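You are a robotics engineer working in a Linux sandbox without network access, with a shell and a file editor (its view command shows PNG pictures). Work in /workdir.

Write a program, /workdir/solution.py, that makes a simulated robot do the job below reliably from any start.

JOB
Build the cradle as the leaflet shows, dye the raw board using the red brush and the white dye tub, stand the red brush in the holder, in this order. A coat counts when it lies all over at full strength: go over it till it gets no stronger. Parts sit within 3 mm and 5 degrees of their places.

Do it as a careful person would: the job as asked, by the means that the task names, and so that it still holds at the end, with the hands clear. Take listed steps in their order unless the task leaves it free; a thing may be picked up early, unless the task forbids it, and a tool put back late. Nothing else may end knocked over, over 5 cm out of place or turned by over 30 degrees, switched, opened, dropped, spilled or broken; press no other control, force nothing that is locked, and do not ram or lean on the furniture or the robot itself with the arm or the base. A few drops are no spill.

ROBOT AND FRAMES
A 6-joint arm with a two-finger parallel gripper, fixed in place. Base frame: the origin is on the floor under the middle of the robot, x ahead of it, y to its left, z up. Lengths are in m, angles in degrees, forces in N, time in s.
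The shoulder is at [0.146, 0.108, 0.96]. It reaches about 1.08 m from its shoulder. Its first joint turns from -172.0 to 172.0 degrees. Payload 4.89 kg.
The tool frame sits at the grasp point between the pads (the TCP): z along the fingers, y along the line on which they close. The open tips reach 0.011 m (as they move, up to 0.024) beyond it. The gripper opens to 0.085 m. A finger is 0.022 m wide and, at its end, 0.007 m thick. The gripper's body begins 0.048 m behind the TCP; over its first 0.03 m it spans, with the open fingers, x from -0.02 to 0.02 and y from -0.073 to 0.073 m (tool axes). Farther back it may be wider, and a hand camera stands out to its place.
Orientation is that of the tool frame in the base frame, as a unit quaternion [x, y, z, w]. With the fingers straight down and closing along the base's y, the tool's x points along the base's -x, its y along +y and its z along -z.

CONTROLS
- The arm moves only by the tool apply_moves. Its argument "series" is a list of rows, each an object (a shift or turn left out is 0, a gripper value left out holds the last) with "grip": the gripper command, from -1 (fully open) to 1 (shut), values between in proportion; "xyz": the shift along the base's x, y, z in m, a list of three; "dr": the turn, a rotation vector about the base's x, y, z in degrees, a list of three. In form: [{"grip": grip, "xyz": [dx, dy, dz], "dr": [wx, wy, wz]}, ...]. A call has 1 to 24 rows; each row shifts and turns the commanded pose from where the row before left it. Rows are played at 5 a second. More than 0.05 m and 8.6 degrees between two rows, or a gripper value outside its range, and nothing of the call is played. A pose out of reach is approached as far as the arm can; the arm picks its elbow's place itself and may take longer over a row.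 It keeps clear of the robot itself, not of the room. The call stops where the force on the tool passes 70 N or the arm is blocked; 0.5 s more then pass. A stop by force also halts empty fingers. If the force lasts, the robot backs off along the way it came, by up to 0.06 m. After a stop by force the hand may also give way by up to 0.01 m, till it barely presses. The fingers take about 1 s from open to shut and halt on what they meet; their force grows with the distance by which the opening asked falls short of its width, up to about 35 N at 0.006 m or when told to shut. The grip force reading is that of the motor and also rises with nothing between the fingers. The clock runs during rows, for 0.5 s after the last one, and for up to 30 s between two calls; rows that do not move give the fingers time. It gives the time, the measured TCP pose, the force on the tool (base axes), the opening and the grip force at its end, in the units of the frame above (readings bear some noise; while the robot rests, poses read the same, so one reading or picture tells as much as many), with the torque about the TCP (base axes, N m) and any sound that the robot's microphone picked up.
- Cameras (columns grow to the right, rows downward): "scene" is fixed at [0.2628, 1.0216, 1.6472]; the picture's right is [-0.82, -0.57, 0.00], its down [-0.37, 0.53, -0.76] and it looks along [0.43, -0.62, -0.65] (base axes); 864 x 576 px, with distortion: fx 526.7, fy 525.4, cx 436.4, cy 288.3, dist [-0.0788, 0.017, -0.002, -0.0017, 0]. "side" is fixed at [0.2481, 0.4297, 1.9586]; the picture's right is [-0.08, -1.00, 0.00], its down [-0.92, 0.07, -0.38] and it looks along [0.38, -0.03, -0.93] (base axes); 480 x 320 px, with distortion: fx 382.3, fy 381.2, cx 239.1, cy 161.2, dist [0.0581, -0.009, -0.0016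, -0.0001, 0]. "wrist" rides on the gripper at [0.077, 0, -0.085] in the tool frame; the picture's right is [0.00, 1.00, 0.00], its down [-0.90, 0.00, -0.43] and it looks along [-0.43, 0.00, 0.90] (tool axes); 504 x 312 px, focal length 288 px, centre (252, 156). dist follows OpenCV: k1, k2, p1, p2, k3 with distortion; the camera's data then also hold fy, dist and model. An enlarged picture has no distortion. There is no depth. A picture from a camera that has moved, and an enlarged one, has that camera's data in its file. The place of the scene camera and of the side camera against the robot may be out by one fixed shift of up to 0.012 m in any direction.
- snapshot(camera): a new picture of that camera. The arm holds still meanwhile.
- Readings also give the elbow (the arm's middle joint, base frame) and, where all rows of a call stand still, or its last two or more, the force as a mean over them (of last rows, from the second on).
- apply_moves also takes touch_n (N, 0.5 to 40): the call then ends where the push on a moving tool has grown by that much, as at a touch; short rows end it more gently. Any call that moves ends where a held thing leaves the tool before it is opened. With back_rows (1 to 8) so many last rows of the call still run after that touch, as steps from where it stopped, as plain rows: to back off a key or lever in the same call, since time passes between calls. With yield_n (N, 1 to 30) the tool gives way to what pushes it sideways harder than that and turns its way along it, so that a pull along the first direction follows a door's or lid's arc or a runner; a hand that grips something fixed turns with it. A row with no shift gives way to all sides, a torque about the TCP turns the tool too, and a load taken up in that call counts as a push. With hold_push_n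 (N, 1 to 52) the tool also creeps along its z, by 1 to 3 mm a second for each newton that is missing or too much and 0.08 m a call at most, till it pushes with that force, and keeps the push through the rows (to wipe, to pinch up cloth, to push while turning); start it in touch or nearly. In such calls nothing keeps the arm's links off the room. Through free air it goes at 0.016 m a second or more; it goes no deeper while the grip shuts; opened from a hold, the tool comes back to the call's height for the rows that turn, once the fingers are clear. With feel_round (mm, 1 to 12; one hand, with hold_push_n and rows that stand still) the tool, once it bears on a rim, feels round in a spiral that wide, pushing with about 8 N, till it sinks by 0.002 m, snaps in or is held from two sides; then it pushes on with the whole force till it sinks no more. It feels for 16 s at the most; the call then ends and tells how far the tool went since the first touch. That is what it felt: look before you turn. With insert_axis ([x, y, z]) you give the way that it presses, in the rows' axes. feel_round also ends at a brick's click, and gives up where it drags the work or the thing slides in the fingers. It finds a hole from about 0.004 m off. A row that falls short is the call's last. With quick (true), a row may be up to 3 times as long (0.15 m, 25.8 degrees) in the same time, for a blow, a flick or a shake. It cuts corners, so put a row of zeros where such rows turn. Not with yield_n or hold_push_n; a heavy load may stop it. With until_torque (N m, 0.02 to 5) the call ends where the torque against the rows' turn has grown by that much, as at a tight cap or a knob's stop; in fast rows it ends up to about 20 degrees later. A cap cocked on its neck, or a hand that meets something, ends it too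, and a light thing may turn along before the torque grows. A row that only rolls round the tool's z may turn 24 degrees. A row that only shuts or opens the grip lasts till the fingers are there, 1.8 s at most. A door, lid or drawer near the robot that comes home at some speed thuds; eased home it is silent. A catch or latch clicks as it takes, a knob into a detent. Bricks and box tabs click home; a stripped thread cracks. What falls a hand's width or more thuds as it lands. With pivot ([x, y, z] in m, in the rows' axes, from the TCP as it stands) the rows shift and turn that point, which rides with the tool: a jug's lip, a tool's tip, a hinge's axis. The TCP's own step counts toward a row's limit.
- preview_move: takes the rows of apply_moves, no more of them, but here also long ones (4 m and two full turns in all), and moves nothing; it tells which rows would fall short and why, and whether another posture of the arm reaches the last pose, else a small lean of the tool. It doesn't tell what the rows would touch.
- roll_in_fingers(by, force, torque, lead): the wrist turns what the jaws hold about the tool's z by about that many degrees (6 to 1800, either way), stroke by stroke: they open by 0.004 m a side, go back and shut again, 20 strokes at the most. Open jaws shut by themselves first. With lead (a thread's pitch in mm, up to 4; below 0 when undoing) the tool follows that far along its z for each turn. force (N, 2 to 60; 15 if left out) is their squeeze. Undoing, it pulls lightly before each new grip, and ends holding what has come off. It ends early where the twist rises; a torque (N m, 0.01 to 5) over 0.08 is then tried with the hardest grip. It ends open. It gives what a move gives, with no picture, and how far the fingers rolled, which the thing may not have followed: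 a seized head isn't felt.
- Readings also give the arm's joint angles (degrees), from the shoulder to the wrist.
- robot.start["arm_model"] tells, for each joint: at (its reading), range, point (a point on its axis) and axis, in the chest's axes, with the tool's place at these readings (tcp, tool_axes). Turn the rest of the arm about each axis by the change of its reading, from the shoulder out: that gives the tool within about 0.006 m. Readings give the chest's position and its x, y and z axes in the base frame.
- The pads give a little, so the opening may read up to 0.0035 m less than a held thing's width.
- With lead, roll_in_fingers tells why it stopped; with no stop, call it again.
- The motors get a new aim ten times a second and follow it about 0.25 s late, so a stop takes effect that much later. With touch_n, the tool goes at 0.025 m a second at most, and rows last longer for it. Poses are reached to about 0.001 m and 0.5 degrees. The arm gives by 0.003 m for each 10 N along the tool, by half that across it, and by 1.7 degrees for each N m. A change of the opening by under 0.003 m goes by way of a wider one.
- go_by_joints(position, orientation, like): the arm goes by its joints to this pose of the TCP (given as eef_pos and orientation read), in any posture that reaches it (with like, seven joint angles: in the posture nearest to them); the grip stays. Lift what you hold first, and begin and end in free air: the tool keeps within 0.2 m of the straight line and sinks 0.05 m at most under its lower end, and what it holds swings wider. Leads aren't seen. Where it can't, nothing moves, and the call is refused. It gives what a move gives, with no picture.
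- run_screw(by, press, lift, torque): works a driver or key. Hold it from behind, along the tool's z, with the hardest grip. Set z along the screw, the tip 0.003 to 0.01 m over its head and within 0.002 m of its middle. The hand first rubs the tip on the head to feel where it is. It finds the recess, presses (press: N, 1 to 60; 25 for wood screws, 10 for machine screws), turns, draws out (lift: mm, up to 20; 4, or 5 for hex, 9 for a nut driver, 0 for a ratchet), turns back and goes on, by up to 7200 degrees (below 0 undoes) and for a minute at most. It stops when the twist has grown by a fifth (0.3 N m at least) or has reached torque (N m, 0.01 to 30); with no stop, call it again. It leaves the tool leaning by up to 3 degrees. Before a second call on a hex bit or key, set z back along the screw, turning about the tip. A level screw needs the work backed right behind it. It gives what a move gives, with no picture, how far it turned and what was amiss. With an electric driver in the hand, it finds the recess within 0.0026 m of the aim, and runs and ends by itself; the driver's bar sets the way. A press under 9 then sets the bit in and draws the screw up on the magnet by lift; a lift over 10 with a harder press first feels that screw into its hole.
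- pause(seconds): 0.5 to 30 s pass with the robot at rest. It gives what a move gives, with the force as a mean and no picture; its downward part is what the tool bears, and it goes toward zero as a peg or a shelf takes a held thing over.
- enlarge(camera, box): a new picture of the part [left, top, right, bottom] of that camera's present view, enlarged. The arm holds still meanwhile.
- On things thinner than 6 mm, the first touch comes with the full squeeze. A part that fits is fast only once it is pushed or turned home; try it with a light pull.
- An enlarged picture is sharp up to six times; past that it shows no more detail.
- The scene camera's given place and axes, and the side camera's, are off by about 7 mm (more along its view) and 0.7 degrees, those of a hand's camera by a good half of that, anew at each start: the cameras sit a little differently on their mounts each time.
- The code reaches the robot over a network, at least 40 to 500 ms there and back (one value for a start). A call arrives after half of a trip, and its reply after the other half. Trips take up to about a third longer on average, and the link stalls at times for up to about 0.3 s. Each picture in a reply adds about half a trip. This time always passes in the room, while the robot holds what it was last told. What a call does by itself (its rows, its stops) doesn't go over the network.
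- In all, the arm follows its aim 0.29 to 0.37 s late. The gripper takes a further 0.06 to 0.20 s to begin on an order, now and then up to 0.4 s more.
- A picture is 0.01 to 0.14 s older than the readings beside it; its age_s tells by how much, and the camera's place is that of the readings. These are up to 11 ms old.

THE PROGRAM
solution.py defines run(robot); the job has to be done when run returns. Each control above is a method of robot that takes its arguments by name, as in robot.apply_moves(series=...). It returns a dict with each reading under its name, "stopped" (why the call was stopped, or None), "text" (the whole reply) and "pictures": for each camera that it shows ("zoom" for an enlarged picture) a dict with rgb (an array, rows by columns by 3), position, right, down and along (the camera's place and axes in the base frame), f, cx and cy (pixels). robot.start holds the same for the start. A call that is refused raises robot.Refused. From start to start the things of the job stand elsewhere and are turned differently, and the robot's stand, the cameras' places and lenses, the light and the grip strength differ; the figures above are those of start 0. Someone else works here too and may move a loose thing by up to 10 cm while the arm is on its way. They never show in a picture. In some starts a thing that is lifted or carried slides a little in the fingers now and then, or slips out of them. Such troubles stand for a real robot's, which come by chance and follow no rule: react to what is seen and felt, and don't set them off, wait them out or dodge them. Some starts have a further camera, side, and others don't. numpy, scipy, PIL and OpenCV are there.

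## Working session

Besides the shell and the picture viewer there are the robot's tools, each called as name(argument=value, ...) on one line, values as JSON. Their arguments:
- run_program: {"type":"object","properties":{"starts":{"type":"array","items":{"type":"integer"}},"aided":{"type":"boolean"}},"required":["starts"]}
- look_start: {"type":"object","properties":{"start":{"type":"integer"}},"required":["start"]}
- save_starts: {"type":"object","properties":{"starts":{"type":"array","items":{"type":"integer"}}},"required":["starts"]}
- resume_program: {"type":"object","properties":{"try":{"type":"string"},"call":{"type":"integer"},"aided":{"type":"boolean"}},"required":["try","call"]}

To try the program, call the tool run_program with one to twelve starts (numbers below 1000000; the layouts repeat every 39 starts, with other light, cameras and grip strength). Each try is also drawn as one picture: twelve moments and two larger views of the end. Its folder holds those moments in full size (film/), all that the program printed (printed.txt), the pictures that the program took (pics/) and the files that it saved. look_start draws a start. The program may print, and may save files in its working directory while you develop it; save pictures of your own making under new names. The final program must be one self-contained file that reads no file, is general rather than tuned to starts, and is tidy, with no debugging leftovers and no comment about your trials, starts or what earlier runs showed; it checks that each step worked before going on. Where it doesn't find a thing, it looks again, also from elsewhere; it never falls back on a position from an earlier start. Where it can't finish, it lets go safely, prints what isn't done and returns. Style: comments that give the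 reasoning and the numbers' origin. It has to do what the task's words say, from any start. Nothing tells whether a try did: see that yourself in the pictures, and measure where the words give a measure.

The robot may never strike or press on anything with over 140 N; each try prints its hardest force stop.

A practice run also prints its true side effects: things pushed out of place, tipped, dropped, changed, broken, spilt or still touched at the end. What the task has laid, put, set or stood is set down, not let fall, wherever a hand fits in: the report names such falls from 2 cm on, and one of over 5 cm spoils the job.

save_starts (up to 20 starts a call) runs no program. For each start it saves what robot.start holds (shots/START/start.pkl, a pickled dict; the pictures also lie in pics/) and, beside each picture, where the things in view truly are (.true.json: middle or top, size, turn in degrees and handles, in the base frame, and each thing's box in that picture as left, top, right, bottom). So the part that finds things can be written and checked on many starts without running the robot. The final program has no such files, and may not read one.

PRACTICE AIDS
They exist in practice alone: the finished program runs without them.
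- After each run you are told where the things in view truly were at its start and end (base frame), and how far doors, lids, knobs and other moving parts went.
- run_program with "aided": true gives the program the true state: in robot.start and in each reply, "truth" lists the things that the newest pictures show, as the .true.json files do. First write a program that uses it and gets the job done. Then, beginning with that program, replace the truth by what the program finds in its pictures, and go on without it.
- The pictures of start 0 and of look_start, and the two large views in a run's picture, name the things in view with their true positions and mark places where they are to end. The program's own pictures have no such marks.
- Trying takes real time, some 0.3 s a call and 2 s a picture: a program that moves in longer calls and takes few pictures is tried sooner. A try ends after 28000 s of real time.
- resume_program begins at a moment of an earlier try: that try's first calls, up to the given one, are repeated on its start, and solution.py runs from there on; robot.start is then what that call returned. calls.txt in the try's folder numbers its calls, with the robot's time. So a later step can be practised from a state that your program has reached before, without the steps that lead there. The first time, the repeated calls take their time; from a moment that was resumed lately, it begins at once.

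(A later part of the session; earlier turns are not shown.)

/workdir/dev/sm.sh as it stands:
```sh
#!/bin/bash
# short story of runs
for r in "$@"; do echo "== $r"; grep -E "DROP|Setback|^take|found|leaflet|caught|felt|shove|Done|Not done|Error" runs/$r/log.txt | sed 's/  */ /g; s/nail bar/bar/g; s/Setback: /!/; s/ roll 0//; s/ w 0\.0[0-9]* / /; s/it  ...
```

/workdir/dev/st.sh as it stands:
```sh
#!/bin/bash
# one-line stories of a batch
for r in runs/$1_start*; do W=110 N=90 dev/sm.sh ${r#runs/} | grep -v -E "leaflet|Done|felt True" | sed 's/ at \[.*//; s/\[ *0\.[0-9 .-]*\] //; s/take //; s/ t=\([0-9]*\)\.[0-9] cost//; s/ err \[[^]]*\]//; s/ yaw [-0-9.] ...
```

```bash
cd /workdir && cp -r dev/src dev/src_bak_064 && dev/st.sh 064; wc -l dev/src/*.py; ls; ls dev
```

```text
== 064_start12|B 0.8|B 1.0|b 3.2|b 0.8|board 0.6|DROP board 0.0530269253515553|!slip|!did not find board again|Fq0.39 board tilt 88/88|board 4.1|!board is not where it was|!did not find board again|
== 064_start14|B 0.6|B 2.3 roll 5|!B lies otherwise|B 2.4 roll 5|b 2.9|b 0.8|board 0.5|DROP board 0.05065203341898742|!slip|Fq0.56 board tilt 10/10|board 4.8|
== 064_start19|B 1.0|B 2.3 roll 5|b 3.4|b 0.7|board 0.5|!slip|Fq0.73 board|board 3.7 roll -5|
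== 064_start23|B 1.8|B 1.7|b 3.1|b 0.8|board 0.6|DROP board 0.04564038022234132|!slip|Fq0.86 board|board 4.9 roll -5|
== 064_start28|B 0.7|B 2.4 roll 5|b 3.7|b 0.8|board 0.5|DROP board 0.05429151132128358|!slip|Fq0.44 board tilt 47/46|board 7.0 roll -15| felt False| felt False|!board would not go into its place|Fq0.41 board|board 0.0|
== 064_start5|B 0.8|B 2.2|b 6.8|b 0.9|board 0.5|DROP board 0.057757389860046554|!slip|Fq0.87 board|board 6.0 roll -5|
   112 dev/src/10_geometry.py
   127 dev/src/20_shapes.py
   152 dev/src/30_arm.py
   280 dev/src/35_eye.py
   373 dev/src/40_plan.py
   326 dev/src/50_scout.py
   240 dev/src/60_hand.py
   256 dev/src/70_job.py
    13 dev/src/80_run.py
   171 dev/src/90_aided.py
    69 dev/src/90_dev.py
    14 dev/src/91_track.py
     9 dev/src/92_wander.py
    29 dev/src/93_brush.py
     8 dev/src/94_lane.py
    13 dev/src/95_offset.py
    12 dev/src/96_board.py
    34 dev/src/96_drop.py
    20 dev/src/96_flip.py
    12 dev/src/97_first.py
    11 dev/src/97_hang.py
    13 dev/src/97_jam.py
    36 dev/src/98_coat.py
    27 dev/src/98_lean.py
    30 dev/src/98_shallow.py
    31 dev/src/98_slide.py
    23 dev/src/98_tub.py
    13 dev/src/99_state.py
  2454 total
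dev
pics
runs
shots
solution.py
start0
_e.py
_e_old.py
_rest.py
ba.py
bad23_1.pkl
bad23_2.pkl
bad_brush0.pkl
bad_part0.pkl
base0.py
base1.py
build.py
cache
coat.py
cols.py
dims.py
drop.sh
e.sh
ed.py
f61.npy
holds_new.pkl
holds_new2.pkl
holds_old.pkl
lay.py
lf.py
lg.py
m0.png
m12.png
m18.png
m2.py
m6.png
meas.py
mem.txt
mk.py
mk2.py
mk3.py
mk4.py
mm.sh
mont.py
nails.pkl
o1.txt
o2.txt
pc.py
pl.py
pr.sh
rb.py
rect.py
res.py
s.png
s1.png
s2.png
s23.png
sb.sh
sheet.py
sm.sh
solution_048.py
solution_051.py
solution_061.py
src
src_bak_030
src_bak_041
src_bak_046
src_bak_051
src_bak_060
src_bak_063
src_bak_064
st.sh
t1.py
t10.py
t11.py
t12.py
t13.py
t14.py
t15.py
t16.py
t17.py
t18.py
t19.py
t2.py
t20.py
t21.py
t22.py
t23.py
t24.py
t25.py
t26.py
t27.py
t28.py
t29.py
t3.py
t30.py
t31.py
t32.py
t33.py
t34.py
t35.py
t36.py
t37.py
t38.py
t39.py
t4.py
t40.py
t41.py
t42.py
t43.py
t44.py
t45.py
t5.py
t50.py
t51.py
t52.py
t53.py
t54.py
t6.pkl
t6.py
t6a.pkl
t6b.pkl
t6s.py
t7.py
t8.py
t9.py
tb.py
tb2.py
tb3.py
tb4.py
tg.py
tl.py
tl2.py
tplan.py
ts.py
ts2.py
tv.py
tv2.py
tv3.py
```

```bash
cd /workdir && cat dev/src/10_geometry.py dev/src/20_shapes.py dev/src/30_arm.py
```

```text
"""Builds the nail cradle, dyes the raw board on it and stands the brush in its holder.

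Everything is found in the hand camera's pictures: roughly by its tint, then finely by fitting a model's edges.
The camera's place on the hand is first calibrated on the cradle's base plate, which also gives the frame for
the parts' seats. The program then keeps a pose for each thing and always does the next step that this state
calls for. So a thing that was moved, has slipped or did not go in is looked for again and the step repeated.
"""
import contextlib
import copy
import functools
import itertools

import cv2
import numpy as np
from scipy.spatial.transform import Rotation

MM = 0.001
inv = np.linalg.inv


class Trouble(Exception):
    """A step did not work; the text says which and how."""


class NoWay(Trouble):
    """There is no pose or route for what was asked."""


# ---------------------------------------------------------------- geometry
# A pose is a 4 x 4 matrix. A box is the 4 x 4 matrix that maps the cube [-1, 1]^3 onto it,
# so that `pose @ boxes` moves boxes.

def pose(position=(0, 0, 0), turn=(0, 0, 0)):
    """Pose from a position and a rotation vector in degrees; rows of them give a stack of poses."""
    result = np.zeros(np.broadcast_shapes(np.shape(position), np.shape(turn))[:-1] + (4, 4))
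    result[..., :3, :3] = Rotation.from_rotvec(turn, degrees=True).as_matrix()
    result[..., :3, 3] = position
    result[..., 3, 3] = 1
    return result


def flat(position, yaw):
    return pose(position, np.multiply.outer(yaw, (0, 0, 1)))


def raised(frame, height):
    return pose((0, 0, height)) @ frame


def apply(frame, points):
    moved = np.atleast_2d(points) @ np.swapaxes(frame[..., :3, :3], -1, -2) + frame[..., None, :3, 3]
    return moved if np.ndim(points) > 1 else moved[..., 0, :]


def turn_of(frame):
    return Rotation.from_matrix(frame[:3, :3]).as_rotvec(degrees=True)


def yaw_of(frame):
    return np.degrees(np.arctan2(frame[1, 0], frame[0, 0]))


def wrap(angle):
    return (angle + 180) % 360 - 180


def unit(vectors):
    return vectors / np.maximum(np.linalg.norm(vectors, axis=-1, keepdims=True), 1e-12)


def boxes(*spans):
    """Boxes from spans (x0, x1, y0, y1, z0, z1) in mm."""
    spans = np.reshape(spans, (-1, 3, 2)) * MM
    result = np.tile(np.eye(4), (len(spans), 1, 1))
    result[:, range(3), range(3)] = abs(spans[:, :, 1] - spans[:, :, 0]) / 2
    result[:, :3, 3] = spans.mean(axis=2)
    return result


def gaps(these, those):
    """For each of these boxes a lower bound of its distance to all of those (separating axes)."""
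    apart = those[None, :, :3, 3] - these[:, None, :3, 3]
    extent = abs(these[:, :3, :3]).sum(2)[:, None] + abs(those[:, :3, :3]).sum(2)[None]
    gap = (abs(apart) - extent).max(2)
    i, j = np.nonzero(gap < 0.04)  # farther pairs need no closer test
    a, b = these[i, :3, :3], those[j, :3, :3]
    edges_a, edges_b = a.transpose(0, 2, 1), b.transpose(0, 2, 1)
    crossed = np.cross(edges_a[:, :, None], edges_b[:, None]).reshape(-1, 9, 3)
    axes = unit(np.concatenate([edges_a, edges_b, crossed], axis=1))
    along = abs(axes @ apart[i, j, :, None])[..., 0] - abs(axes @ a).sum(2) - abs(axes @ b).sum(2)
    along[np.linalg.norm(axes, axis=2) < 0.5] = -np.inf  # parallel edges give no axis
    gap[i, j] = np.maximum(gap[i, j], along.max(1))
    return gap.min(1)


def blocked(eye, points, solid):
    """Which points are hidden from the eye by one of the boxes."""
    to_cube = inv(solid)
    origin = apply(to_cube, eye)
    ray = np.einsum("bij,nj->nbi", to_cube[:, :3, :3], points - eye) + 1e-12
    one, other = (-1 - origin) / ray, (1 - origin) / ray
    enter, leave = np.minimum(one, other).max(2), np.maximum(one, other).min(2)
    return ((enter < np.minimum(leave, 1)) & (leave > 0)).any(1)


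def swollen(solid, by):
    """The boxes, larger by that much on every side."""
    result = solid.copy()
    result[:, :3, :3] *= 1 + by / np.linalg.norm(solid[:, :3, :3], axis=1, keepdims=True)
    return result


# ---------------------------------------------------------------- the things
# Sizes were measured in calibrated pictures. A tint gives the ranges of hue (degrees), saturation and
# lightness of a material against the bench's white (see View); shading hardly changes the hue.
PLATE_BROWN = (24, 54), (0.09, 0.24), (-1.5, -0.25)
PLATE_COLOUR = np.array([0.118, 0.110, -0.6])  # the middle of that tint, as `colours` gives it
BEARER_PINK = (41, 53), (0.18, 0.6), (-2.0, 0.4)
BOARD_YELLOW = (55, 72), (0.17, 0.75), (-1.3, 0.4)  # raw or dyed
BAR_OLIVE = (53, 70), (0.21, 0.48), (-1.9, -0.12)
PRINT_BROWN = (35, 70), (0.10, 0.55), (-2.5, -0.5)
RED = (-12, 22), (0.3, 3.0), (-4.0, -0.2)
FILLET = 0.001  # all edges are rounded by about this radius


def inside(points, solid):
    return (abs(apply(inv(solid), points)) < 1).all(2).any(0)


def edges_of(solid, spacing):
    """Points on the outer edges of a union of boxes, with the normals and the widths of the two faces at each."""
    found = []
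    for box, along, a, b in itertools.product(solid, range(3), (-1, 1), (-1, 1)):
        half, first, second = (box[:3, (along + k) % 3] for k in range(3))
        step = spacing if np.linalg.norm(half) > 0.03 else spacing / 2  # short edges are worth more
        count = max(int(2 * np.linalg.norm(half) / step), 1)
        for s in (np.arange(count) + 0.5) * 2 / count - 1:
            found.append([box[:3, 3] + s * half + a * first + b * second, unit(a * first), unit(b * second),
                          2 * np.linalg.norm([second, first, half], axis=1)])
    point, one, other, _ = np.transpose(found, (1, 0, 2))
    seam = inside(point + 1e-4 * (one - other), solid) | inside(point + 1e-4 * (other - one), solid)
    return np.array(found)[~seam]


def circle(radius, height, count):
    angle = np.arange(count) * 2 * np.pi / count
    return np.column_stack([radius * np.cos(angle), radius * np.sin(angle), np.full(count, height)])


class Shape:
    """A kind of thing: origin in the middle of its foot, x along it, z up; spans in mm."""

    def __init__(self, name, tint, spans, extras=(), tinted=slice(None), spacing=0.005):
        self.name, self.tint = name, tint
        self.enough = 0.5  # the share of its edges that pictures must bear out; a true fit has about 0.8
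        self.solid = boxes(*spans)
        self.hull = boxes(*spans, *extras)  # with pins and nails, which are too thin to outline
        self.edges = edges_of(self.solid, spacing)
        reach = abs(self.solid[:, :3, :3]).sum(2) + abs(self.solid[:, :3, 3])
        self.size = reach.max(0) * (2, 2, 1)
        self.middle = pose((0, 0, self.size[2] / 2))
        # The search by colour probes just inside and just outside the edges of what bears the tint.
        probes = edges_of(self.solid[tinted], spacing)
        probes = probes[np.random.default_rng(0).permutation(len(probes))[:60]]
        outward = (probes[:, 1] + probes[:, 2]) * np.minimum(self.solid[0].diagonal()[:3], 0.003)
        self.core, self.shell = probes[:, 0] - outward, probes[:, 0] + 1.3 * outward
        self.core[::4] = (self.core[::4] + self.solid[tinted][:, :3, 3].mean(0)) / 2


def mirrored(*spans):
    return [(side * x0, side * x1, *rest) for x0, x1, *rest in spans for side in (-1, 1)]


PLATE = Shape("plate", PLATE_BROWN, [(-130, 130, -72, 72, 0, 8)],
              mirrored((56, 64, 38, 46, 8, 23), (56, 64, -46, -38, 8, 23)))
PLATE.hull = PLATE.hull[1:]  # its dowels alone: the planner counts the plate itself to the bench
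PLATE.enough = 0.25  # it is found with the camera not yet calibrated, when one view in three may be all that fits
BEARER = Shape("bearer", BEARER_PINK, [(-124.7, 124.7, -11.85, 11.85, 0, 15.5), (-79, 79, -11.85, 11.85, 15.5, 23.3)]
               + mirrored((110.3, 124.7, -11.85, 11.85, 15.5, 23.3)))
NOTCHES = copy.copy(BEARER)  # only they tell which face a bearer lies on
NOTCHES.edges = BEARER.edges[abs(abs(BEARER.edges[:, 0, 0]) - 0.095) < 0.017]
BAR = Shape("nail bar", BAR_OLIVE, [(-68, 68, -14.9, 14.9, 5, 18), (-29, 29, -14.9, 14.9, 0, 5)]
            + mirrored((55, 68, -14.9, 14.9, 0, 5)), [(-38, 38, -7, 7, 18, 36)])
NAILS = MM * np.array([(x, 6 if x % 24 == 0 else -6, z) for x in range(-36, 37, 12) for z in (23, 27, 31)])
BOARD = Shape("board", BOARD_YELLOW, [(-111.8, 111.8, -27.9, 27.9, 0, 15.8)])
# The middle of the board's underside is stamped "BACK". Points there on a face, and on the wood to either side:
STAMP = MM * np.array([(x + dx, y, 16) for x in (-28, 0, 28) for dx in range(-10, 11, 2) for y in range(-3, 4)])
# The board, back up, standing across the bearers at 60 degrees against either bar's nails (plate's frame).
AGAINST_NAILS = np.array([flat((0, 0.017, 0), side) @ pose((0, -0.074, 0.0325), (120, 0, 0))
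                          @ flat((0, 0.0279, -0.0158), end) for side in (90, -90) for end in (0, 180)])
HOLDER = Shape("holder", BAR_OLIVE, mirrored((16.5, 30, -21, 21, 0, 61))
               + [(-16.5, 16.5, 8.5, 21, 0, 61), (-16.5, 16.5, -21, -8.5, 0, 61)])

# The brush lies flat in its own frame: handle, ferrule, bristles. The handle's outline is then widened to its profile.
BRUSH = Shape("red brush", RED,
              [(-16, 82.5, -5, 5, 0.2, 11.8), (-44, -16, -13.5, 13.5, 0.2, 11.8), (-82.5, -44, -13, 13, 1.2, 10.8)],
              [(-16, 0, -12, 12, 0, 12), (0, 82.5, -7.5, 7.5, 0, 12)], tinted=slice(1))
for _points in (BRUSH.edges[:, 0], BRUSH.core, BRUSH.shell):
    _points[:, 1] *= np.interp(_points[:, 0] / MM, (-15.9, -5, 10, 54, 82.5), (12, 12, 5.7, 7.7, 5.2), left=5) / 5
BRUSH.enough = 0.38  # it is rounder than its model
TIP = (-0.0825, 0, 0.006)
ON_TIP = pose(turn=(0, -90, 0)) @ pose(np.negative(TIP))  # the brush upright on its bristles
IN_HOLDER = flat((0, 0, 0.004), 90) @ ON_TIP

# The tub is round: it shows as a disc of dye, 40 mm in radius and 38 mm high, inside a white rim of 44 mm.
TUB = Shape("white dye tub", RED, [(-28, 28, -28, 28, 0, 38)])
TUB.hull = np.concatenate([TUB.solid, flat((0, 0, 0), np.arange(0, 360, 45)) @ boxes((40, 44, -18, 18, 0, 56))])
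TUB.edges = np.concatenate([
    np.stack([circle(radius, 0.056, 48), circle(0, 1, 48), circle(side, 0, 48), np.full((48, 3), 0.012)], axis=1)
    for radius, side in ((0.044, 1), (0.040, -1))])
TUB.core = np.concatenate([circle(0.030, 0.050, 24), circle(0.012, 0.050, 8)])
TUB.shell = circle(0.046, 0.056, 24)
TUB.enough = 0.33  # the rim's outer edge hardly shows against the white bench

# The leaflet is known by its dark view "from above"; its frame lies in the sheet, which leans back on a stand.
LEAFLET = Shape("leaflet", PRINT_BROWN, [(75, 197, 35, 102, -0.2, 0), (-211, 211, 0, 306, -1, -0.5)],
                [(-211, 211, 0, 306, -60, 0)], tinted=slice(1))
PROPPED = pose(turn=(75, 0, 0))


class Thing:
    def __init__(self, shape, frame):
        self.shape, self.frame = shape, frame
        self.unsure = False  # it may no longer be where it was last seen
        self.fell = False  # it slipped out of the fingers and has not been set down since

    @property
    def place(self):
        return self.frame[:3, 3]

    @property
    def centre(self):
        return apply(self.frame, self.shape.middle[:3, 3])

    @property
    def hull(self):
        return self.frame @ self.shape.hull


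# ---------------------------------------------------------------- the arm
DOWN = pose(turn=(0, 180, 0))  # fingers down, closing along y, camera on the robot's side
WIDE_OPEN = 0.085
ROW_SHIFT, ROW_TURN = 0.04, 7.5  # per row, under the limits of 0.05 m and 8.6 degrees


def fingertip(opening):
    """How far the tips reach past the TCP: they swing on links 57 mm long, from 11 to 24 mm."""
    link = 0.05715
    return 0.024 - link + np.sqrt(link ** 2 - (opening / 2 - 0.0055) ** 2)


def hand_boxes(opening):
    """The hand's outline in the tool frame, from the figures given and from pictures of it."""
    half, tip = opening / 2 / MM, fingertip(opening) / MM
    spans = [(-20, 20, -45, 45, -100, -48), (-40, 40, -40, 40, -300, -78),  # palm, body and wrist
             (-57, 99, -15, 15, -135, -82)]  # camera, its strut and the plug opposite
    # Each finger hangs on a slanting link, 16 mm thick, from its heel up to the knuckle.
    heel, knuckle = np.array([half + 25, tip - 51]), np.array([57 + 0.17 * half, -63 - 0.55 * half])
    slant = np.degrees(np.arctan2(knuckle[0] - heel[0], heel[1] - knuckle[1]))
    length = np.linalg.norm(knuckle - heel)
    side = np.concatenate([
        boxes((-11, 11, half, half + 8, tip - 11, tip), (-11, 11, half, half + 14, tip - 42, tip - 11),
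              (-19, 19, half, half + 22, -50, tip - 42), (-15, 15, 0, knuckle[0] + 6, -100, knuckle[1])),
        pose((0, *heel * MM), (slant, 0, 0)) @ boxes((-15, 15, -8, 8, -length - 6, 6))])
    return np.concatenate([boxes(*spans), side, flat((0, 0, 0), 180) @ side])


class Arm:
    """Moves the tool through poses.

    The tool drifts a few millimetres off its commanded pose as it travels, but its reading is true.
    So every move starts from the reading, and fine work goes in short steps that each correct the last.
    """

    def __init__(self, robot):
        self.robot = robot
        self.reading = robot.start
        self.last = self.tool  # where the latest call began
        self.holding = 0  # the width of what is held
        model = robot.start["arm_model"]
        point, axis = np.array(model["point"]), np.array(model["axis"])

        def link(a, b):
            return np.linalg.norm(np.cross(point[b] - point[a], axis[1]))

        self.shoulder = point[0] + robot.start["chest position"]
        self.length = link(1, 3) + link(3, 4)
        self.side_offset = (point[5] - point[0]) @ axis[1]
        self.wrist_offset = (point[5] - point[6]) @ axis[5]
        self.hand_length = (model["tcp"] - point[5]) @ axis[6]
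        self.roll_limit = model["range"][6][1]

    @property
    def tool(self):
        turn = Rotation.from_quat(self.reading["orientation"]).as_rotvec(degrees=True)
        return pose(self.reading["eef_pos"], turn)

    @property
    def opening(self):
        return self.reading["gripper_width"]

    @property
    def force(self):
        """The force on the tool; the mean over a call's still rows has half the noise of one reading."""
        return np.array(self.reading.get("mean force", self.reading["ft_force"]))

    def posture(self, tools):
        """Shoulder heading, forearm end and wrist roll for tool poses, in closed form."""
        centre = tools[:, :3, 3] - self.hand_length * tools[:, :3, 2] - self.shoulder
        distance = np.hypot(centre[:, 0], centre[:, 1])
        heading = (np.arctan2(centre[:, 1], centre[:, 0])
                   - np.arcsin(np.minimum(self.side_offset / distance, 1)))
        left = np.column_stack([-np.sin(heading), np.cos(heading), 0 * heading])
        outward = unit(np.cross(tools[:, :3, 2], left))
        forearm_end = centre - self.wrist_offset * outward - self.side_offset * left
        roll = np.arctan2((outward * tools[:, :3, 1]).sum(1), -(outward * tools[:, :3, 0]).sum(1))
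        return np.degrees(heading), forearm_end, np.degrees(roll)

    def spare_reach(self, tools):
        """How much farther the arm could stretch at each pose; below 0 it does not get there."""
        _, forearm_end, roll = self.posture(np.reshape(tools, (-1, 4, 4)))
        spare = self.length - np.linalg.norm(forearm_end, axis=1)
        return np.where(abs(roll) < self.roll_limit - 4, spare, -1.0)

    def line(self, start, end, step=ROW_SHIFT):
        """Poses on a straight line, a row apart, turning the way that the last joint allows."""
        ends = np.array([start, end])
        heading, _, roll = self.posture(ends)
        # The turn is split into a yaw and a lean, so that what is held level stays level.
        # The yaw is unwrapped by the joint's angle.
        spin = Rotation.from_matrix((ends @ DOWN)[:, :3, :3])
        quat = spin.as_quat()
        yaw = np.degrees(2 * np.arctan2(quat[:, 2], quat[:, 3]))
        yaw = heading - roll + wrap(yaw - heading + roll)
        lean = (Rotation.from_euler("z", -yaw[:, None], degrees=True) * spin).as_rotvec(degrees=True)
        angle = abs(yaw[1] - yaw[0]) + np.linalg.norm(lean[1] - lean[0])
        shift = end[:3, 3] - start[:3, 3]
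        rows = int(np.ceil(max(np.linalg.norm(shift) / step, angle / ROW_TURN, 1)))
        s = np.arange(1, rows + 1)[:, None] / rows
        return list(flat(start[:3, 3] + s * shift, yaw[0] + s[:, 0] * (yaw[1] - yaw[0]))
                    @ pose(turn=lean[0] + s * (lean[1] - lean[0])) @ DOWN)

    def play(self, rows, **options):
        """Plays rows; returns whether they ended at a touch that was asked for."""
        self.last = self.tool
        self.reading = self.robot.apply_moves(series=rows, **options)
        stop = self.reading["stopped"] or ""
        touched = "as much as was asked" in stop
        if stop and not touched:
            self.reading = self.robot.pause(seconds=1)  # lets the fingers close up if they are empty
        if self.opening < self.holding - 0.006:
            self.holding = 0
            raise Trouble("it slipped out of the fingers")
        if stop and not touched:
            raise Trouble(f"the arm was stopped: {stop}")
        return touched

    def follow(self, path, **options):
        """Runs through the poses; returns whether that ended at a touch."""
        while len(path):
            stretch = [self.tool] + self.line(self.tool, path[0], 0.048) + list(path[1:])
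            stretch, path = stretch[:23], stretch[23:]
            rows = [{"xyz": (b[:3, 3] - a[:3, 3]).tolist(), "dr": turn_of(b @ inv(a)).tolist()}
                    for a, b in zip(stretch, stretch[1:])]
            if self.play(rows + [{}, {}], **options):  # the still rows let it come to rest
                return True
            if "out of reach" in self.reading["text"] and np.linalg.norm((stretch[-1] - self.tool)[:3, 3]) > 0.015:
                raise NoWay("the arm fell short of its aim")
        return False

    def straight(self, end, step=ROW_SHIFT, **options):
        return self.follow(self.line(self.tool, end, step), **options)

    def settle(self, target, within=0.0007):
        """Corrects the pose till it is that close to the target; each move jitters by 0.4 mm."""
        for _ in range(4):
            off = target @ inv(self.tool)
            if abs(target - self.tool)[:3, 3].max() < within and np.linalg.norm(turn_of(off)) < 0.25:
                break
            self.straight(target)

    def creep(self, target, step, touch):
        """Goes to the target in corrected steps; returns whether it touched something on the way."""
        return any(self.straight(waypoint, touch_n=touch) for waypoint in self.line(self.tool, target, step))

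    def grip(self, opening):
        """Sets the fingers to that opening; 0 shuts them with the full force."""
        self.holding = 0
        self.play([{"grip": float(np.clip(1 - 2 * opening / WIDE_OPEN, -1, 1))}])
```

```bash
cd /workdir && cat dev/src/40_plan.py
```

```text
# ---------------------------------------------------------------- planning
HOVER = 0.05  # the open hand comes in this far above a grasp: over the tallest part (36 mm)
LIFT = 0.022  # parts are carried low, so that one that slips has little way to fall
PLAY = 0.010  # the fingers come down this much wider than what they take
TIP_OVER = 53  # degrees: the nearly square bearer balances on its edge at up to 45
# How far the pads may stay short of a part's far face, and what speaks against that: as a rule 3 or 7 mm;
# 10 mm to pass over the plate's edge, 16 mm to tip the part over, 40 mm to take the board by its edge.
SHORTFALLS = (0.003, 0.5), (0.007, 2), (0.0105, 4), (0.016, 5), (0.04, 0)


def about_length(shape, angle):
    """A turn of a shape about its own long axis."""
    return shape.middle @ pose(turn=(angle, 0, 0)) @ inv(shape.middle)


def lowest(solid):
    return (solid[..., 2, 3] - abs(solid[..., 2, :3]).sum(-1)).min(-1)


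def highest(solid):
    return (solid[..., 2, 3] + abs(solid[..., 2, :3]).sum(-1)).max(-1)


def squared(frame):
    """The pose, turned about its origin till its most upright axis is quite upright."""
    up = frame[2, :3]
    axis = frame[:3, abs(up).argmax()] * np.sign(up[abs(up).argmax()])
    turn = Rotation.align_vectors([(0, 0, 1)], [axis])[0].as_rotvec(degrees=True)
    return pose(frame[:3, 3], turn) @ pose(-frame[:3, 3]) @ frame


def quarters_off(shape, frame):
    """By how many quarter turns a part is off its right face. The brush has no wrong one."""
    return 0 if shape is BRUSH else round(np.degrees(np.arccos(np.clip(frame[2, 2], -1, 1))) / 90)


def levelled(thing):
    """The thing's pose, squared about its middle."""
    return squared(thing.frame @ thing.shape.middle) @ inv(thing.shape.middle)


def resting(shape, frame, level):
    """The pose, raised or lowered till the shape touches that level."""
    return raised(frame, level - lowest(frame @ shape.hull))


def backed(tools, distance):
    """Tool poses drawn back as steeply as they can be without a pad brushing what lies between the fingers."""
    across = tools[..., :3, 1]
    return pose(distance * unit((0, 0, 1) - across * across[..., 2:])) @ tools


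def hovering(tools, top=0):
    """The poses over grasps at which the fingertips are clear of a part that reaches up to `top`."""
    return backed(tools, np.maximum(HOVER, top - tools[..., 2, 3:] + 0.036))


def holds(shape):
    """Where a shape can be gripped: from which of its long faces, its width and height there, and where along it."""
    for face in range(4):
        places = [(shape.size[1:], np.linspace(-1, 1, 9) * shape.size[0] / 4)]
        if shape is BAR:  # between the bearers or outside them; from the side, past the nails
            places = [(shape.size[1:], np.array([-60, 60] if face % 2 else [-64, -12, -8, -4, 0, 4, 8, 12, 64]) * MM)]
        if shape is BRUSH:  # on its handle or, to get it out of a corner, on its ferrule or the bristles' root
            places = [((0.016, 0.012), np.array([25, 35, 45, 55, 68]) * MM),
                      ((0.027, 0.012), np.array([-30, -40, -50, -60]) * MM)]
        for section, offsets in places:
            yield face, *(section[::-1] if face % 2 else section), offsets


class Grasp:
    """The tool's pose in a part's frame, the width between the pads, and what speaks against it."""

    def __init__(self, frame=None, width=0, cost=np.inf, roll=0):
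        self.frame, self.width, self.cost, self.roll = frame, width, cost, roll


class Planner:
    """Chooses grasps, viewpoints and routes that the arm reaches and that touch nothing."""

    def __init__(self, arm, eye):
        self.arm, self.eye = arm, eye
        self.things = []
        self.failed = []  # poses at which a grasp did not come off, or to which a part could not be carried
        self.fixtures = self.ground = self.keep_out = boxes((0, 2000, -2000, 2000, 0, 1))
        self.origin, self.bench, self.front = np.eye(4), 0.0, 0.0

    def lay_out(self, plate):
        """Takes the plate's frame (y toward the robot) for the bench's.

        The fingertips work 3 mm over bench and plate, so as obstacles these lie 10 mm too low.
        Behind the plate lie a wrapped board and a slat, and behind those all sorts of taller things.
        """
        self.origin, self.bench = plate, plate[2, 3]
        self.ground = plate @ np.concatenate([boxes((-1500, 1000, -1000, 300, -100, 0)), PLATE.solid])
        clutter = plate @ boxes((-103, 1000, -1000, -95, 0, 32), (-1500, -103, -1000, -112, 0, 35))
        self.fixtures = np.concatenate([raised(self.ground, -0.010), clutter])
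        self.keep_out = plate @ boxes((-1500, 1000, -1000, -230, 0, 150))

    def obstacles(self, *without):
        hulls = [thing.hull for thing in self.things if thing not in without]
        return np.concatenate([self.fixtures, self.keep_out] + hulls)

    def times_failed(self, poses):
        """How often a pose within about 12 mm and 12 degrees of each of these has come to nothing."""
        return sum((abs(poses - other) < (0.2, 0.2, 0.2, 0.012)).all((-2, -1)) for other in self.failed)

    def room(self, tools, moving, obstacles):
        """Clearance at each tool pose, of the boxes that ride with it and of the forearm's end."""
        tools = np.reshape(tools, (-1, 4, 4))
        joint = np.tile(boxes((-65, 65) * 3), (len(tools), 1, 1))
        joint[:, :3, 3] = self.arm.posture(tools)[1] + self.arm.shoulder
        placed = np.concatenate([tools[:, None] @ moving, joint[:, None]], axis=1)
        return gaps(placed.reshape(-1, 4, 4), obstacles).reshape(len(tools), -1).min(1)

    def detours(self, start, end):
        """Ways between two poses: straight, or higher up and nearer to the robot, turning early, late or evenly."""
        a, b = start[:3, 3], end[:3, 3]
        yield [start, end]
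        for rise, back in itertools.product((0, 0.01, 0.02, 0.035, 0.05, 0.08, 0.12, 0.2, 0.3),
                                            (0, 0.02, 0.04, 0.07, 0.11, 0.22)):
            z = max(a[2], b[2]) + rise
            for xa, xb in np.array([(a[0], b[0]), (a[0], a[0]), (b[0], b[0])]) - back:
                up, above, early, late = start.copy(), end.copy(), end.copy(), start.copy()
                up[:3, 3] = early[:3, 3] = xa, a[1], z
                above[:3, 3] = late[:3, 3] = xb, b[1], z
                yield from ([start, up, above, end], [start, early, above, end], [start, up, late, end],
                            [start, up, early, above, end], [start, up, late, above, end])
            # In front of the leaflet a bearer has no room to swing round; over the plate it has.
            over_plate = np.array([self.origin[0, 3] - back, self.origin[1, 3], z])
            yield [start, raised(start, z - a[2]), pose(over_plate - a) @ start,
                   pose(over_plate - b) @ end, raised(end, z - b[2]), end]

    def drawback(self, way, load):
        """What speaks against a way. A load is kept low, back from the bench's edge and off the tub."""
        path = apply(np.array(way), np.zeros(3) if load is None else load)
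        legs = np.linalg.norm(np.diff(path, axis=0), axis=1)
        cost = legs.sum() + 3 * path[1:, 2].max()
        if load is None:
            return cost
        outward = apply(inv(self.origin), path) @ (0, 1, 0.4)  # the higher a fall, the farther it may bounce
        tub = next(thing for thing in self.things if thing.shape is TUB)
        over_tub = np.linalg.norm(np.linspace(path[:-1], path[1:], 20)[..., :2] - tub.place[:2], axis=2) < 0.065
        near_edge = outward.max() - max(self.front - 0.04, outward[0], outward[-1])
        return cost + 50 * max(near_edge, 0) + 4 * over_tub.mean(0) @ legs

    def route(self, end, moving, obstacles, load=None):
        """Poses from here to `end` on the best way that keeps clear; `load` is a held thing's middle (tool frame)."""
        start = self.arm.tool
        a, b = start[:3, 3], end[:3, 3]
        options = [(0.02 * len(way) + self.drawback(way, load), way) for way in self.detours(start, end)]
        at_ends = self.room([start, end], moving, obstacles)
        reach = min(0.008, self.arm.spare_reach([start, end]).min() - MM)
        least, best = np.inf, None
        for cost, way in sorted(options, key=lambda option: option[0]):
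            if cost >= least:
                break
            fine = np.array([t for p, q in zip(way, way[1:]) for t in self.arm.line(p, q, 0.015)])
            # Between the corners, a load that is held off its middle swings wide as the hand turns.
            cost = max(cost, 0.02 * len(way) + self.drawback([start, *fine], load))
            if cost >= least or self.arm.spare_reach(fine).min() < reach:
                continue
            # 16 mm cover the drift and a slide in the fingers; close to the ends less has to do.
            from_ends = np.linalg.norm(fine[:, None, :3, 3] - [a, b], axis=2)
            wanted = np.minimum((at_ends - MM + 0.1 * from_ends).min(1), 0.016)
            room = self.room(fine, moving, obstacles)
            short = max((wanted - room).max(), 0)
            cost += (short / 0.010) ** 2
            if cost < least and short < 0.010 and room.min() > min(0.002, at_ends.min() - MM):
                least, best = cost, way
        if best is None:
            raise NoWay("found no clear route")
        step = ROW_SHIFT if load is None else 0.03
        # A still row at each corner lets the arm catch up with its aim.
        return [t for p, q in zip(best, best[1:]) for t in self.arm.line(p, q, step) + [q]]

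    def way_out(self, moving, obstacles):
        """The pose 5 cm to the side or up, in the direction in which the clearance grows most."""
        steps = unit(np.array(list(itertools.product((-1, 0, 1), (-1, 0, 1), (0, 1)))))
        ways = np.array([pose(np.linspace(0.01 * step, 0.05 * step, 5)) @ self.arm.tool for step in steps])
        room = self.room(ways, moving, obstacles).reshape(len(ways), -1)
        reached = self.arm.spare_reach(ways[:, -1]) >= min(self.arm.spare_reach(self.arm.tool)[0], 0.008)
        return ways[reached][(room.min(1) + 0.2 * room[:, -1])[reached].argmax(), -1]

    def viewpoint(self, target, distance, yaw, moving, tilt=(0, 0)):
        """A tool pose whose camera looks at `target`.

        The view is straight down (or tilted as asked) where the arm can; else it leans toward the robot.
        """
        ray = self.eye.mount[:3, :3] @ unit(np.array([0, -0.05, 1]))  # a little clear of the fingers
        upright = pose(turn=(0, np.degrees(np.arctan2(-ray[0], ray[2])), 0)) @ DOWN
        outward = unit((target - self.arm.shoulder) * (1, 1, 0))
        options = sorted(itertools.product(range(0, 51, 5), (0, -15, 15, -30, 30, -60, 60, -90, 90), (1, 1.25, 1.6)),
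                         key=lambda o: o[0] + abs(o[1]) / 2 + 60 * (o[2] - 1))
        for lean, spin, farther in options:
            tool = (pose(target, lean * np.cross((0, 0, -1), outward)) @ pose(turn=(*tilt, 0))
                    @ flat((0, 0, 0), yaw + spin) @ upright @ pose(-self.eye.mount[:3, 3] - ray * distance * farther))
            if self.arm.spare_reach(tool)[0] > 0.02 and self.room(tool, moving, self.obstacles())[0] > 0.025:
                return tool
        raise NoWay("found no place to look from")

    @functools.cache
    def grasps(self, shape, rolled=False):
        """For each of a shape's holds: the width across it, the grasps there, and their costs.

        Either the pads' middle lies on the part's axis or, for a part that lies on something, their lowest corner
        stays short of its far face. The pads need 5 mm of its side; those of a rolled hand have to get past
        its middle, or they squeeze it out.
        """
        families = []
        for face, width, height, offsets in holds(shape):
            tip = fingertip(width)
            toward = pose((0, 0, shape.size[2] / 2), (90 * face, 0, 0))
            shortfalls = [(short, cost) for short, cost in SHORTFALLS
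                          if short < (height / 2 if rolled else height - 0.0049)]
            frames, costs = [], []
            for side, lean in itertools.product((0, 180), range(-75, 76, 5)):
                sin, cos = np.sin(np.radians(lean)), np.cos(np.radians(lean))
                turn = flat((0, 0, 0), side) @ pose(turn=(0, lean, 0)) @ DOWN
                deepest = tip * cos + 0.011 * abs(sin) - height / 2
                for above, past, cost in [(0.005 * cos, 0.005, 0)] + [(deepest + s, 0.014, c) for s, c in shortfalls]:
                    for offset in offsets:
                        frames.append(toward @ pose((offset - past * turn[0, 2], 0, above)) @ turn)
                        costs.append(cost + (abs(offset - 0.045) / 0.03 + (75 - abs(lean)) / 50 + (width > 0.015)
                                             if shape is BRUSH else abs(offset) / 0.03 + (lean / 45) ** 2))
            frames = np.array(frames)
            # A slide along the part shows only if the camera sees one of its cross edges, and not end-on.
            # That matters little for the board, which has nothing to fit into.
            normals = shape.edges[:, 1:3]
            across = (abs(normals @ toward[:3, 1]).max(1) < 0.5) & ((normals @ toward[:3, 2]).max(1) > 0.5)
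            seen = np.array([apply(camera, shape.edges[across, 0]) for camera in inv(frames @ self.eye.mount)])
            down, far = seen[..., 1] / seen[..., 2], seen[..., 2]
            in_view = ((down > -0.46) & (down < 0.3) & (far < (0.25 if shape is BRUSH else 0.16))).any(1)
            in_view &= np.linalg.norm((inv(shape.middle) @ frames @ self.eye.mount)[:, 1:3, 3], axis=1) > 0.05
            hand = hand_boxes(width + PLAY)
            clear = gaps((frames[:, None] @ hand).reshape(-1, 4, 4), shape.hull).reshape(len(frames), -1).min(1)
            keep = clear > (0.003 if shape is not BRUSH else -0.001)
            families.append((width, frames[keep], (np.array(costs) + 4 * ~in_view * (shape is not BOARD))[keep]))
        return families

    def strain(self, tools, opening, obstacles, top=0, steep=0.45):
        """Cost of working at these poses, and of hovering over them: it grows as clearance or reach run short."""
        hand, above = hand_boxes(opening), hovering(tools, top)
        reach = np.minimum(self.arm.spare_reach(tools), self.arm.spare_reach(above))
        cost = np.full(len(tools), np.inf)
        usable = (lowest(tools[:, None] @ hand) > self.bench + 0.0015) & (reach > 0.003) & (tools[:, 2, 2] < -steep)
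        if usable.any():
            usable[usable] = self.room(tools[usable], hand, self.ground[1:]) > 0.0015
        if usable.any():
            room = np.min([self.room(poses[usable], hand, obstacles) for poses in (tools, above)], axis=0)
            cost[usable] = np.where(room > MM, np.maximum(0.010 - room, 0) / 0.003, np.inf)
        return cost + np.maximum(0.02 - reach, 0) / 0.006

    def ways_to_take(self, part, frame, rolled=True):
        """The grasps that are possible with the part at that pose, cheapest first.

        Where the knuckles need room, as beside the leaflet, the hand may come down rolled about the
        part's length; the part turns flush with the pads as they shut, the brush's round handle most easily.
        """
        found, step, top = [], 15 if part.shape is BRUSH else 5, highest(frame @ part.shape.hull)
        for rolls in ((0, -1, 1), (-2, 2, -3, 3)) if rolled else ((0,),):
            for roll, width, frames, costs in ((k, *way) for k in rolls for way in self.grasps(part.shape, k != 0)):
                tools = frame @ about_length(part.shape, step * roll) @ frames
                total = costs + abs(roll) / 0.6 + self.strain(tools, width + PLAY, self.obstacles(part), top)
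                # Pads that shut from above and below would lever a leaning part, and with it what it leans on.
                total += 5 * tools[:, 2, 1] ** 2
                total += 2 * self.times_failed(tools)
                found += [Grasp(frames[i], width, total[i], step * roll) for i in np.nonzero(np.isfinite(total))[0]]
            if found:
                break
        return sorted(found, key=lambda grasp: grasp.cost)

    def best_for(self, part, grasps, goals):
        """The cheapest of the grasps once holding the part at each of the goals is counted in."""
        best = Grasp()
        for width in {grasp.width for grasp in grasps}:
            group = [grasp for grasp in grasps if grasp.width == width]
            frames = np.array([grasp.frame for grasp in group])
            strains = [self.strain(goal @ frames, width + PLAY, self.obstacles(part), highest(goal @ part.shape.hull))
                       for goal in goals]
            total = np.array([grasp.cost for grasp in group]) + np.mean(strains, axis=0)
            total += np.linalg.norm(turn_of(goals[0] @ inv(part.frame))) / 360  # the less turning the better
            if total.min() < best.cost:
                chosen = group[np.argmin(total)]
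                best = Grasp(chosen.frame, width, total.min(), chosen.roll)
        return best

    def from_edge(self, solid):
        return self.front - apply(inv(self.origin) @ solid, CORNERS)[..., 1].max()

    def spots(self, part, rests, toward):
        """Free places on the bench for a part, in any of those postures, the nearest on the way first."""
        shape, obstacles = part.shape, self.obstacles(part)[1:]
        grid = [(u, v, 0) for u in np.arange(-0.5, 0.45, 0.03) for v in np.arange(-0.03, self.front, 0.03)]
        places = apply(self.origin, grid)
        way = np.linalg.norm(places - part.place, axis=1) + 0.5 * np.linalg.norm(places - toward, axis=1)
        for place in places[np.argsort(way)]:
            for yaw, rest in itertools.product(range(0, 360, 45), rests):
                spot = resting(shape, flat(place, yaw_of(self.origin) + yaw) @ rest @ inv(shape.middle), self.bench)
                if self.from_edge(spot @ shape.hull) > 0.015 and gaps(spot @ shape.hull, obstacles).min() > 0.02:
                    yield spot

    def stages(self, part, grasps, toward):
        """Poses at which a part can be let go on its way, each with the pose in which it then comes to rest.

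        The hand cannot roll a part from one face to the next, as the lower finger would meet the bench. So a part
        that lies on a wrong face is set down on its edge, past its balance, and left to tip over. The board is
        too flat for that: it is first leant against the nails, where it can be taken by its upper edge.
        """
        wrong = quarters_off(part.shape, part.frame)
        rolls = {0, 90 * wrong, -90 * wrong % 360}  # out of a cramped place it may first have to go as it lies
        if part.shape is BRUSH:
            rolls |= {90, 180, 270}
        elif part.shape is BOARD and wrong == 2:
            yield from ((spot, spot) for spot in self.origin @ AGAINST_NAILS)
        elif wrong:
            rolls |= {90 * wrong - TIP_OVER, TIP_OVER - 90 * wrong}
        rests = [pose(turn=(roll, 0, 0)) for roll in sorted(rolls)]
        rests = [rest for rest in rests if any((rest @ grasp.frame)[2, 2] < -0.45 for grasp in grasps)]
        for spot in itertools.islice(self.spots(part, rests, toward), 400):
            yield spot, resting(part.shape, squared(spot), self.bench)

    def by_way_of(self, part, grasps, goals):
        """A grasp and a place to set the part down, from which another grasp takes it on to one of the goals."""
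        shape, wrong = part.shape, quarters_off(part.shape, part.frame)
        best, best_spot, tried = Grasp(), None, 0
        for spot, at_rest in self.stages(part, grasps, goals[0][:3, 3]):
            first = self.best_for(part, grasps, [raised(spot, 0.0025)])  # an opening finger may graze the bench
            if wrong:  # it should gain a face, not be swung end for end, and have 7 cm of bench to tumble on
                first.cost += 10 * (quarters_off(shape, at_rest) == wrong)
                first.cost += 2 * (spot[:3, 0] @ part.frame[:3, 0] < -0.5)
                first.cost += max(0.07 - self.from_edge(spot @ shape.hull), 0) / 0.015
            if first.cost + 1 < best.cost:
                onward = self.ways_to_take(part, at_rest, rolled=False)
                costs = [self.best_for(part, onward, [goal]).cost for goal in goals]
                if wrong and onward:  # it may take yet another stage
                    costs.append(onward[0].cost + (0 if quarters_off(shape, at_rest) else 5))
                first.cost += min(costs)
                tried += 1
                if first.cost < best.cost:
                    best, best_spot = first, spot
            if best.cost < grasps[0].cost + (7 if wrong else 3) + tried / 4:  # the longer the search, the less choosy
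                break
        return best, best_spot

    def way_to_slide(self, part):
        """What to slide, with the shut fingers at which pose and by what shift, so that the part can be gripped."""
        beside = [thing for thing in self.things if thing.shape in (BEARER, BAR, BOARD) and thing is not part
                  and lowest(thing.hull) < self.bench + 0.004 and gaps(thing.hull, part.hull).min() < 0.02]
        ways = len(self.ways_to_take(part, part.frame, rolled=False))  # none of them will do
        for length, mover, heading in itertools.product((0.02, 0.04, 0.08, 0.13), [part] + beside, range(0, 360, 45)):
            start, obstacles = mover.frame, self.obstacles(mover)
            shift = pose(apply(flat((0, 0, 0), yaw_of(start) + heading), (length, 0, 0)))
            room = [gaps(pose(s * shift[:3, 3]) @ mover.hull, np.concatenate([obstacles[2:], self.ground[1:]])).min()
                    for s in np.linspace(0, 1, 8)]
            overhangs = self.from_edge(shift @ mover.hull) < min(self.from_edge(mover.hull), 0.005)
            if min(room) < min(room[0], 0) - MM or overhangs:
                continue
            mover.frame = shift @ start
            still_leans = mover is part and room[-1] < 0.002
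            helps = len(self.ways_to_take(part, part.frame if still_leans else levelled(part), rolled=False)) > 2 * ways
            mover.frame = start
            for roll in (0, 15, -15) if helps else ():
                _, frames, costs = zip(*self.grasps(mover.shape))
                ridge = pose((0, 0, highest(mover.hull) - mover.centre[2])) @ levelled(mover) @ mover.shape.middle
                tools = ridge @ pose(turn=(roll, 0, 0)) @ inv(ridge) @ levelled(mover) @ np.concatenate(frames)
                tools[:, 2, 3] += highest(mover.hull) - lowest(tools[:, None] @ hand_boxes(0))
                costs = np.concatenate(costs) + sum(self.strain(at, 0, obstacles) for at in (tools, shift @ tools))
                if np.isfinite(costs.min()):
                    return mover, tools[costs.argmin()], shift
        raise NoWay(f"found no way to get at the {part.shape.name}")
```

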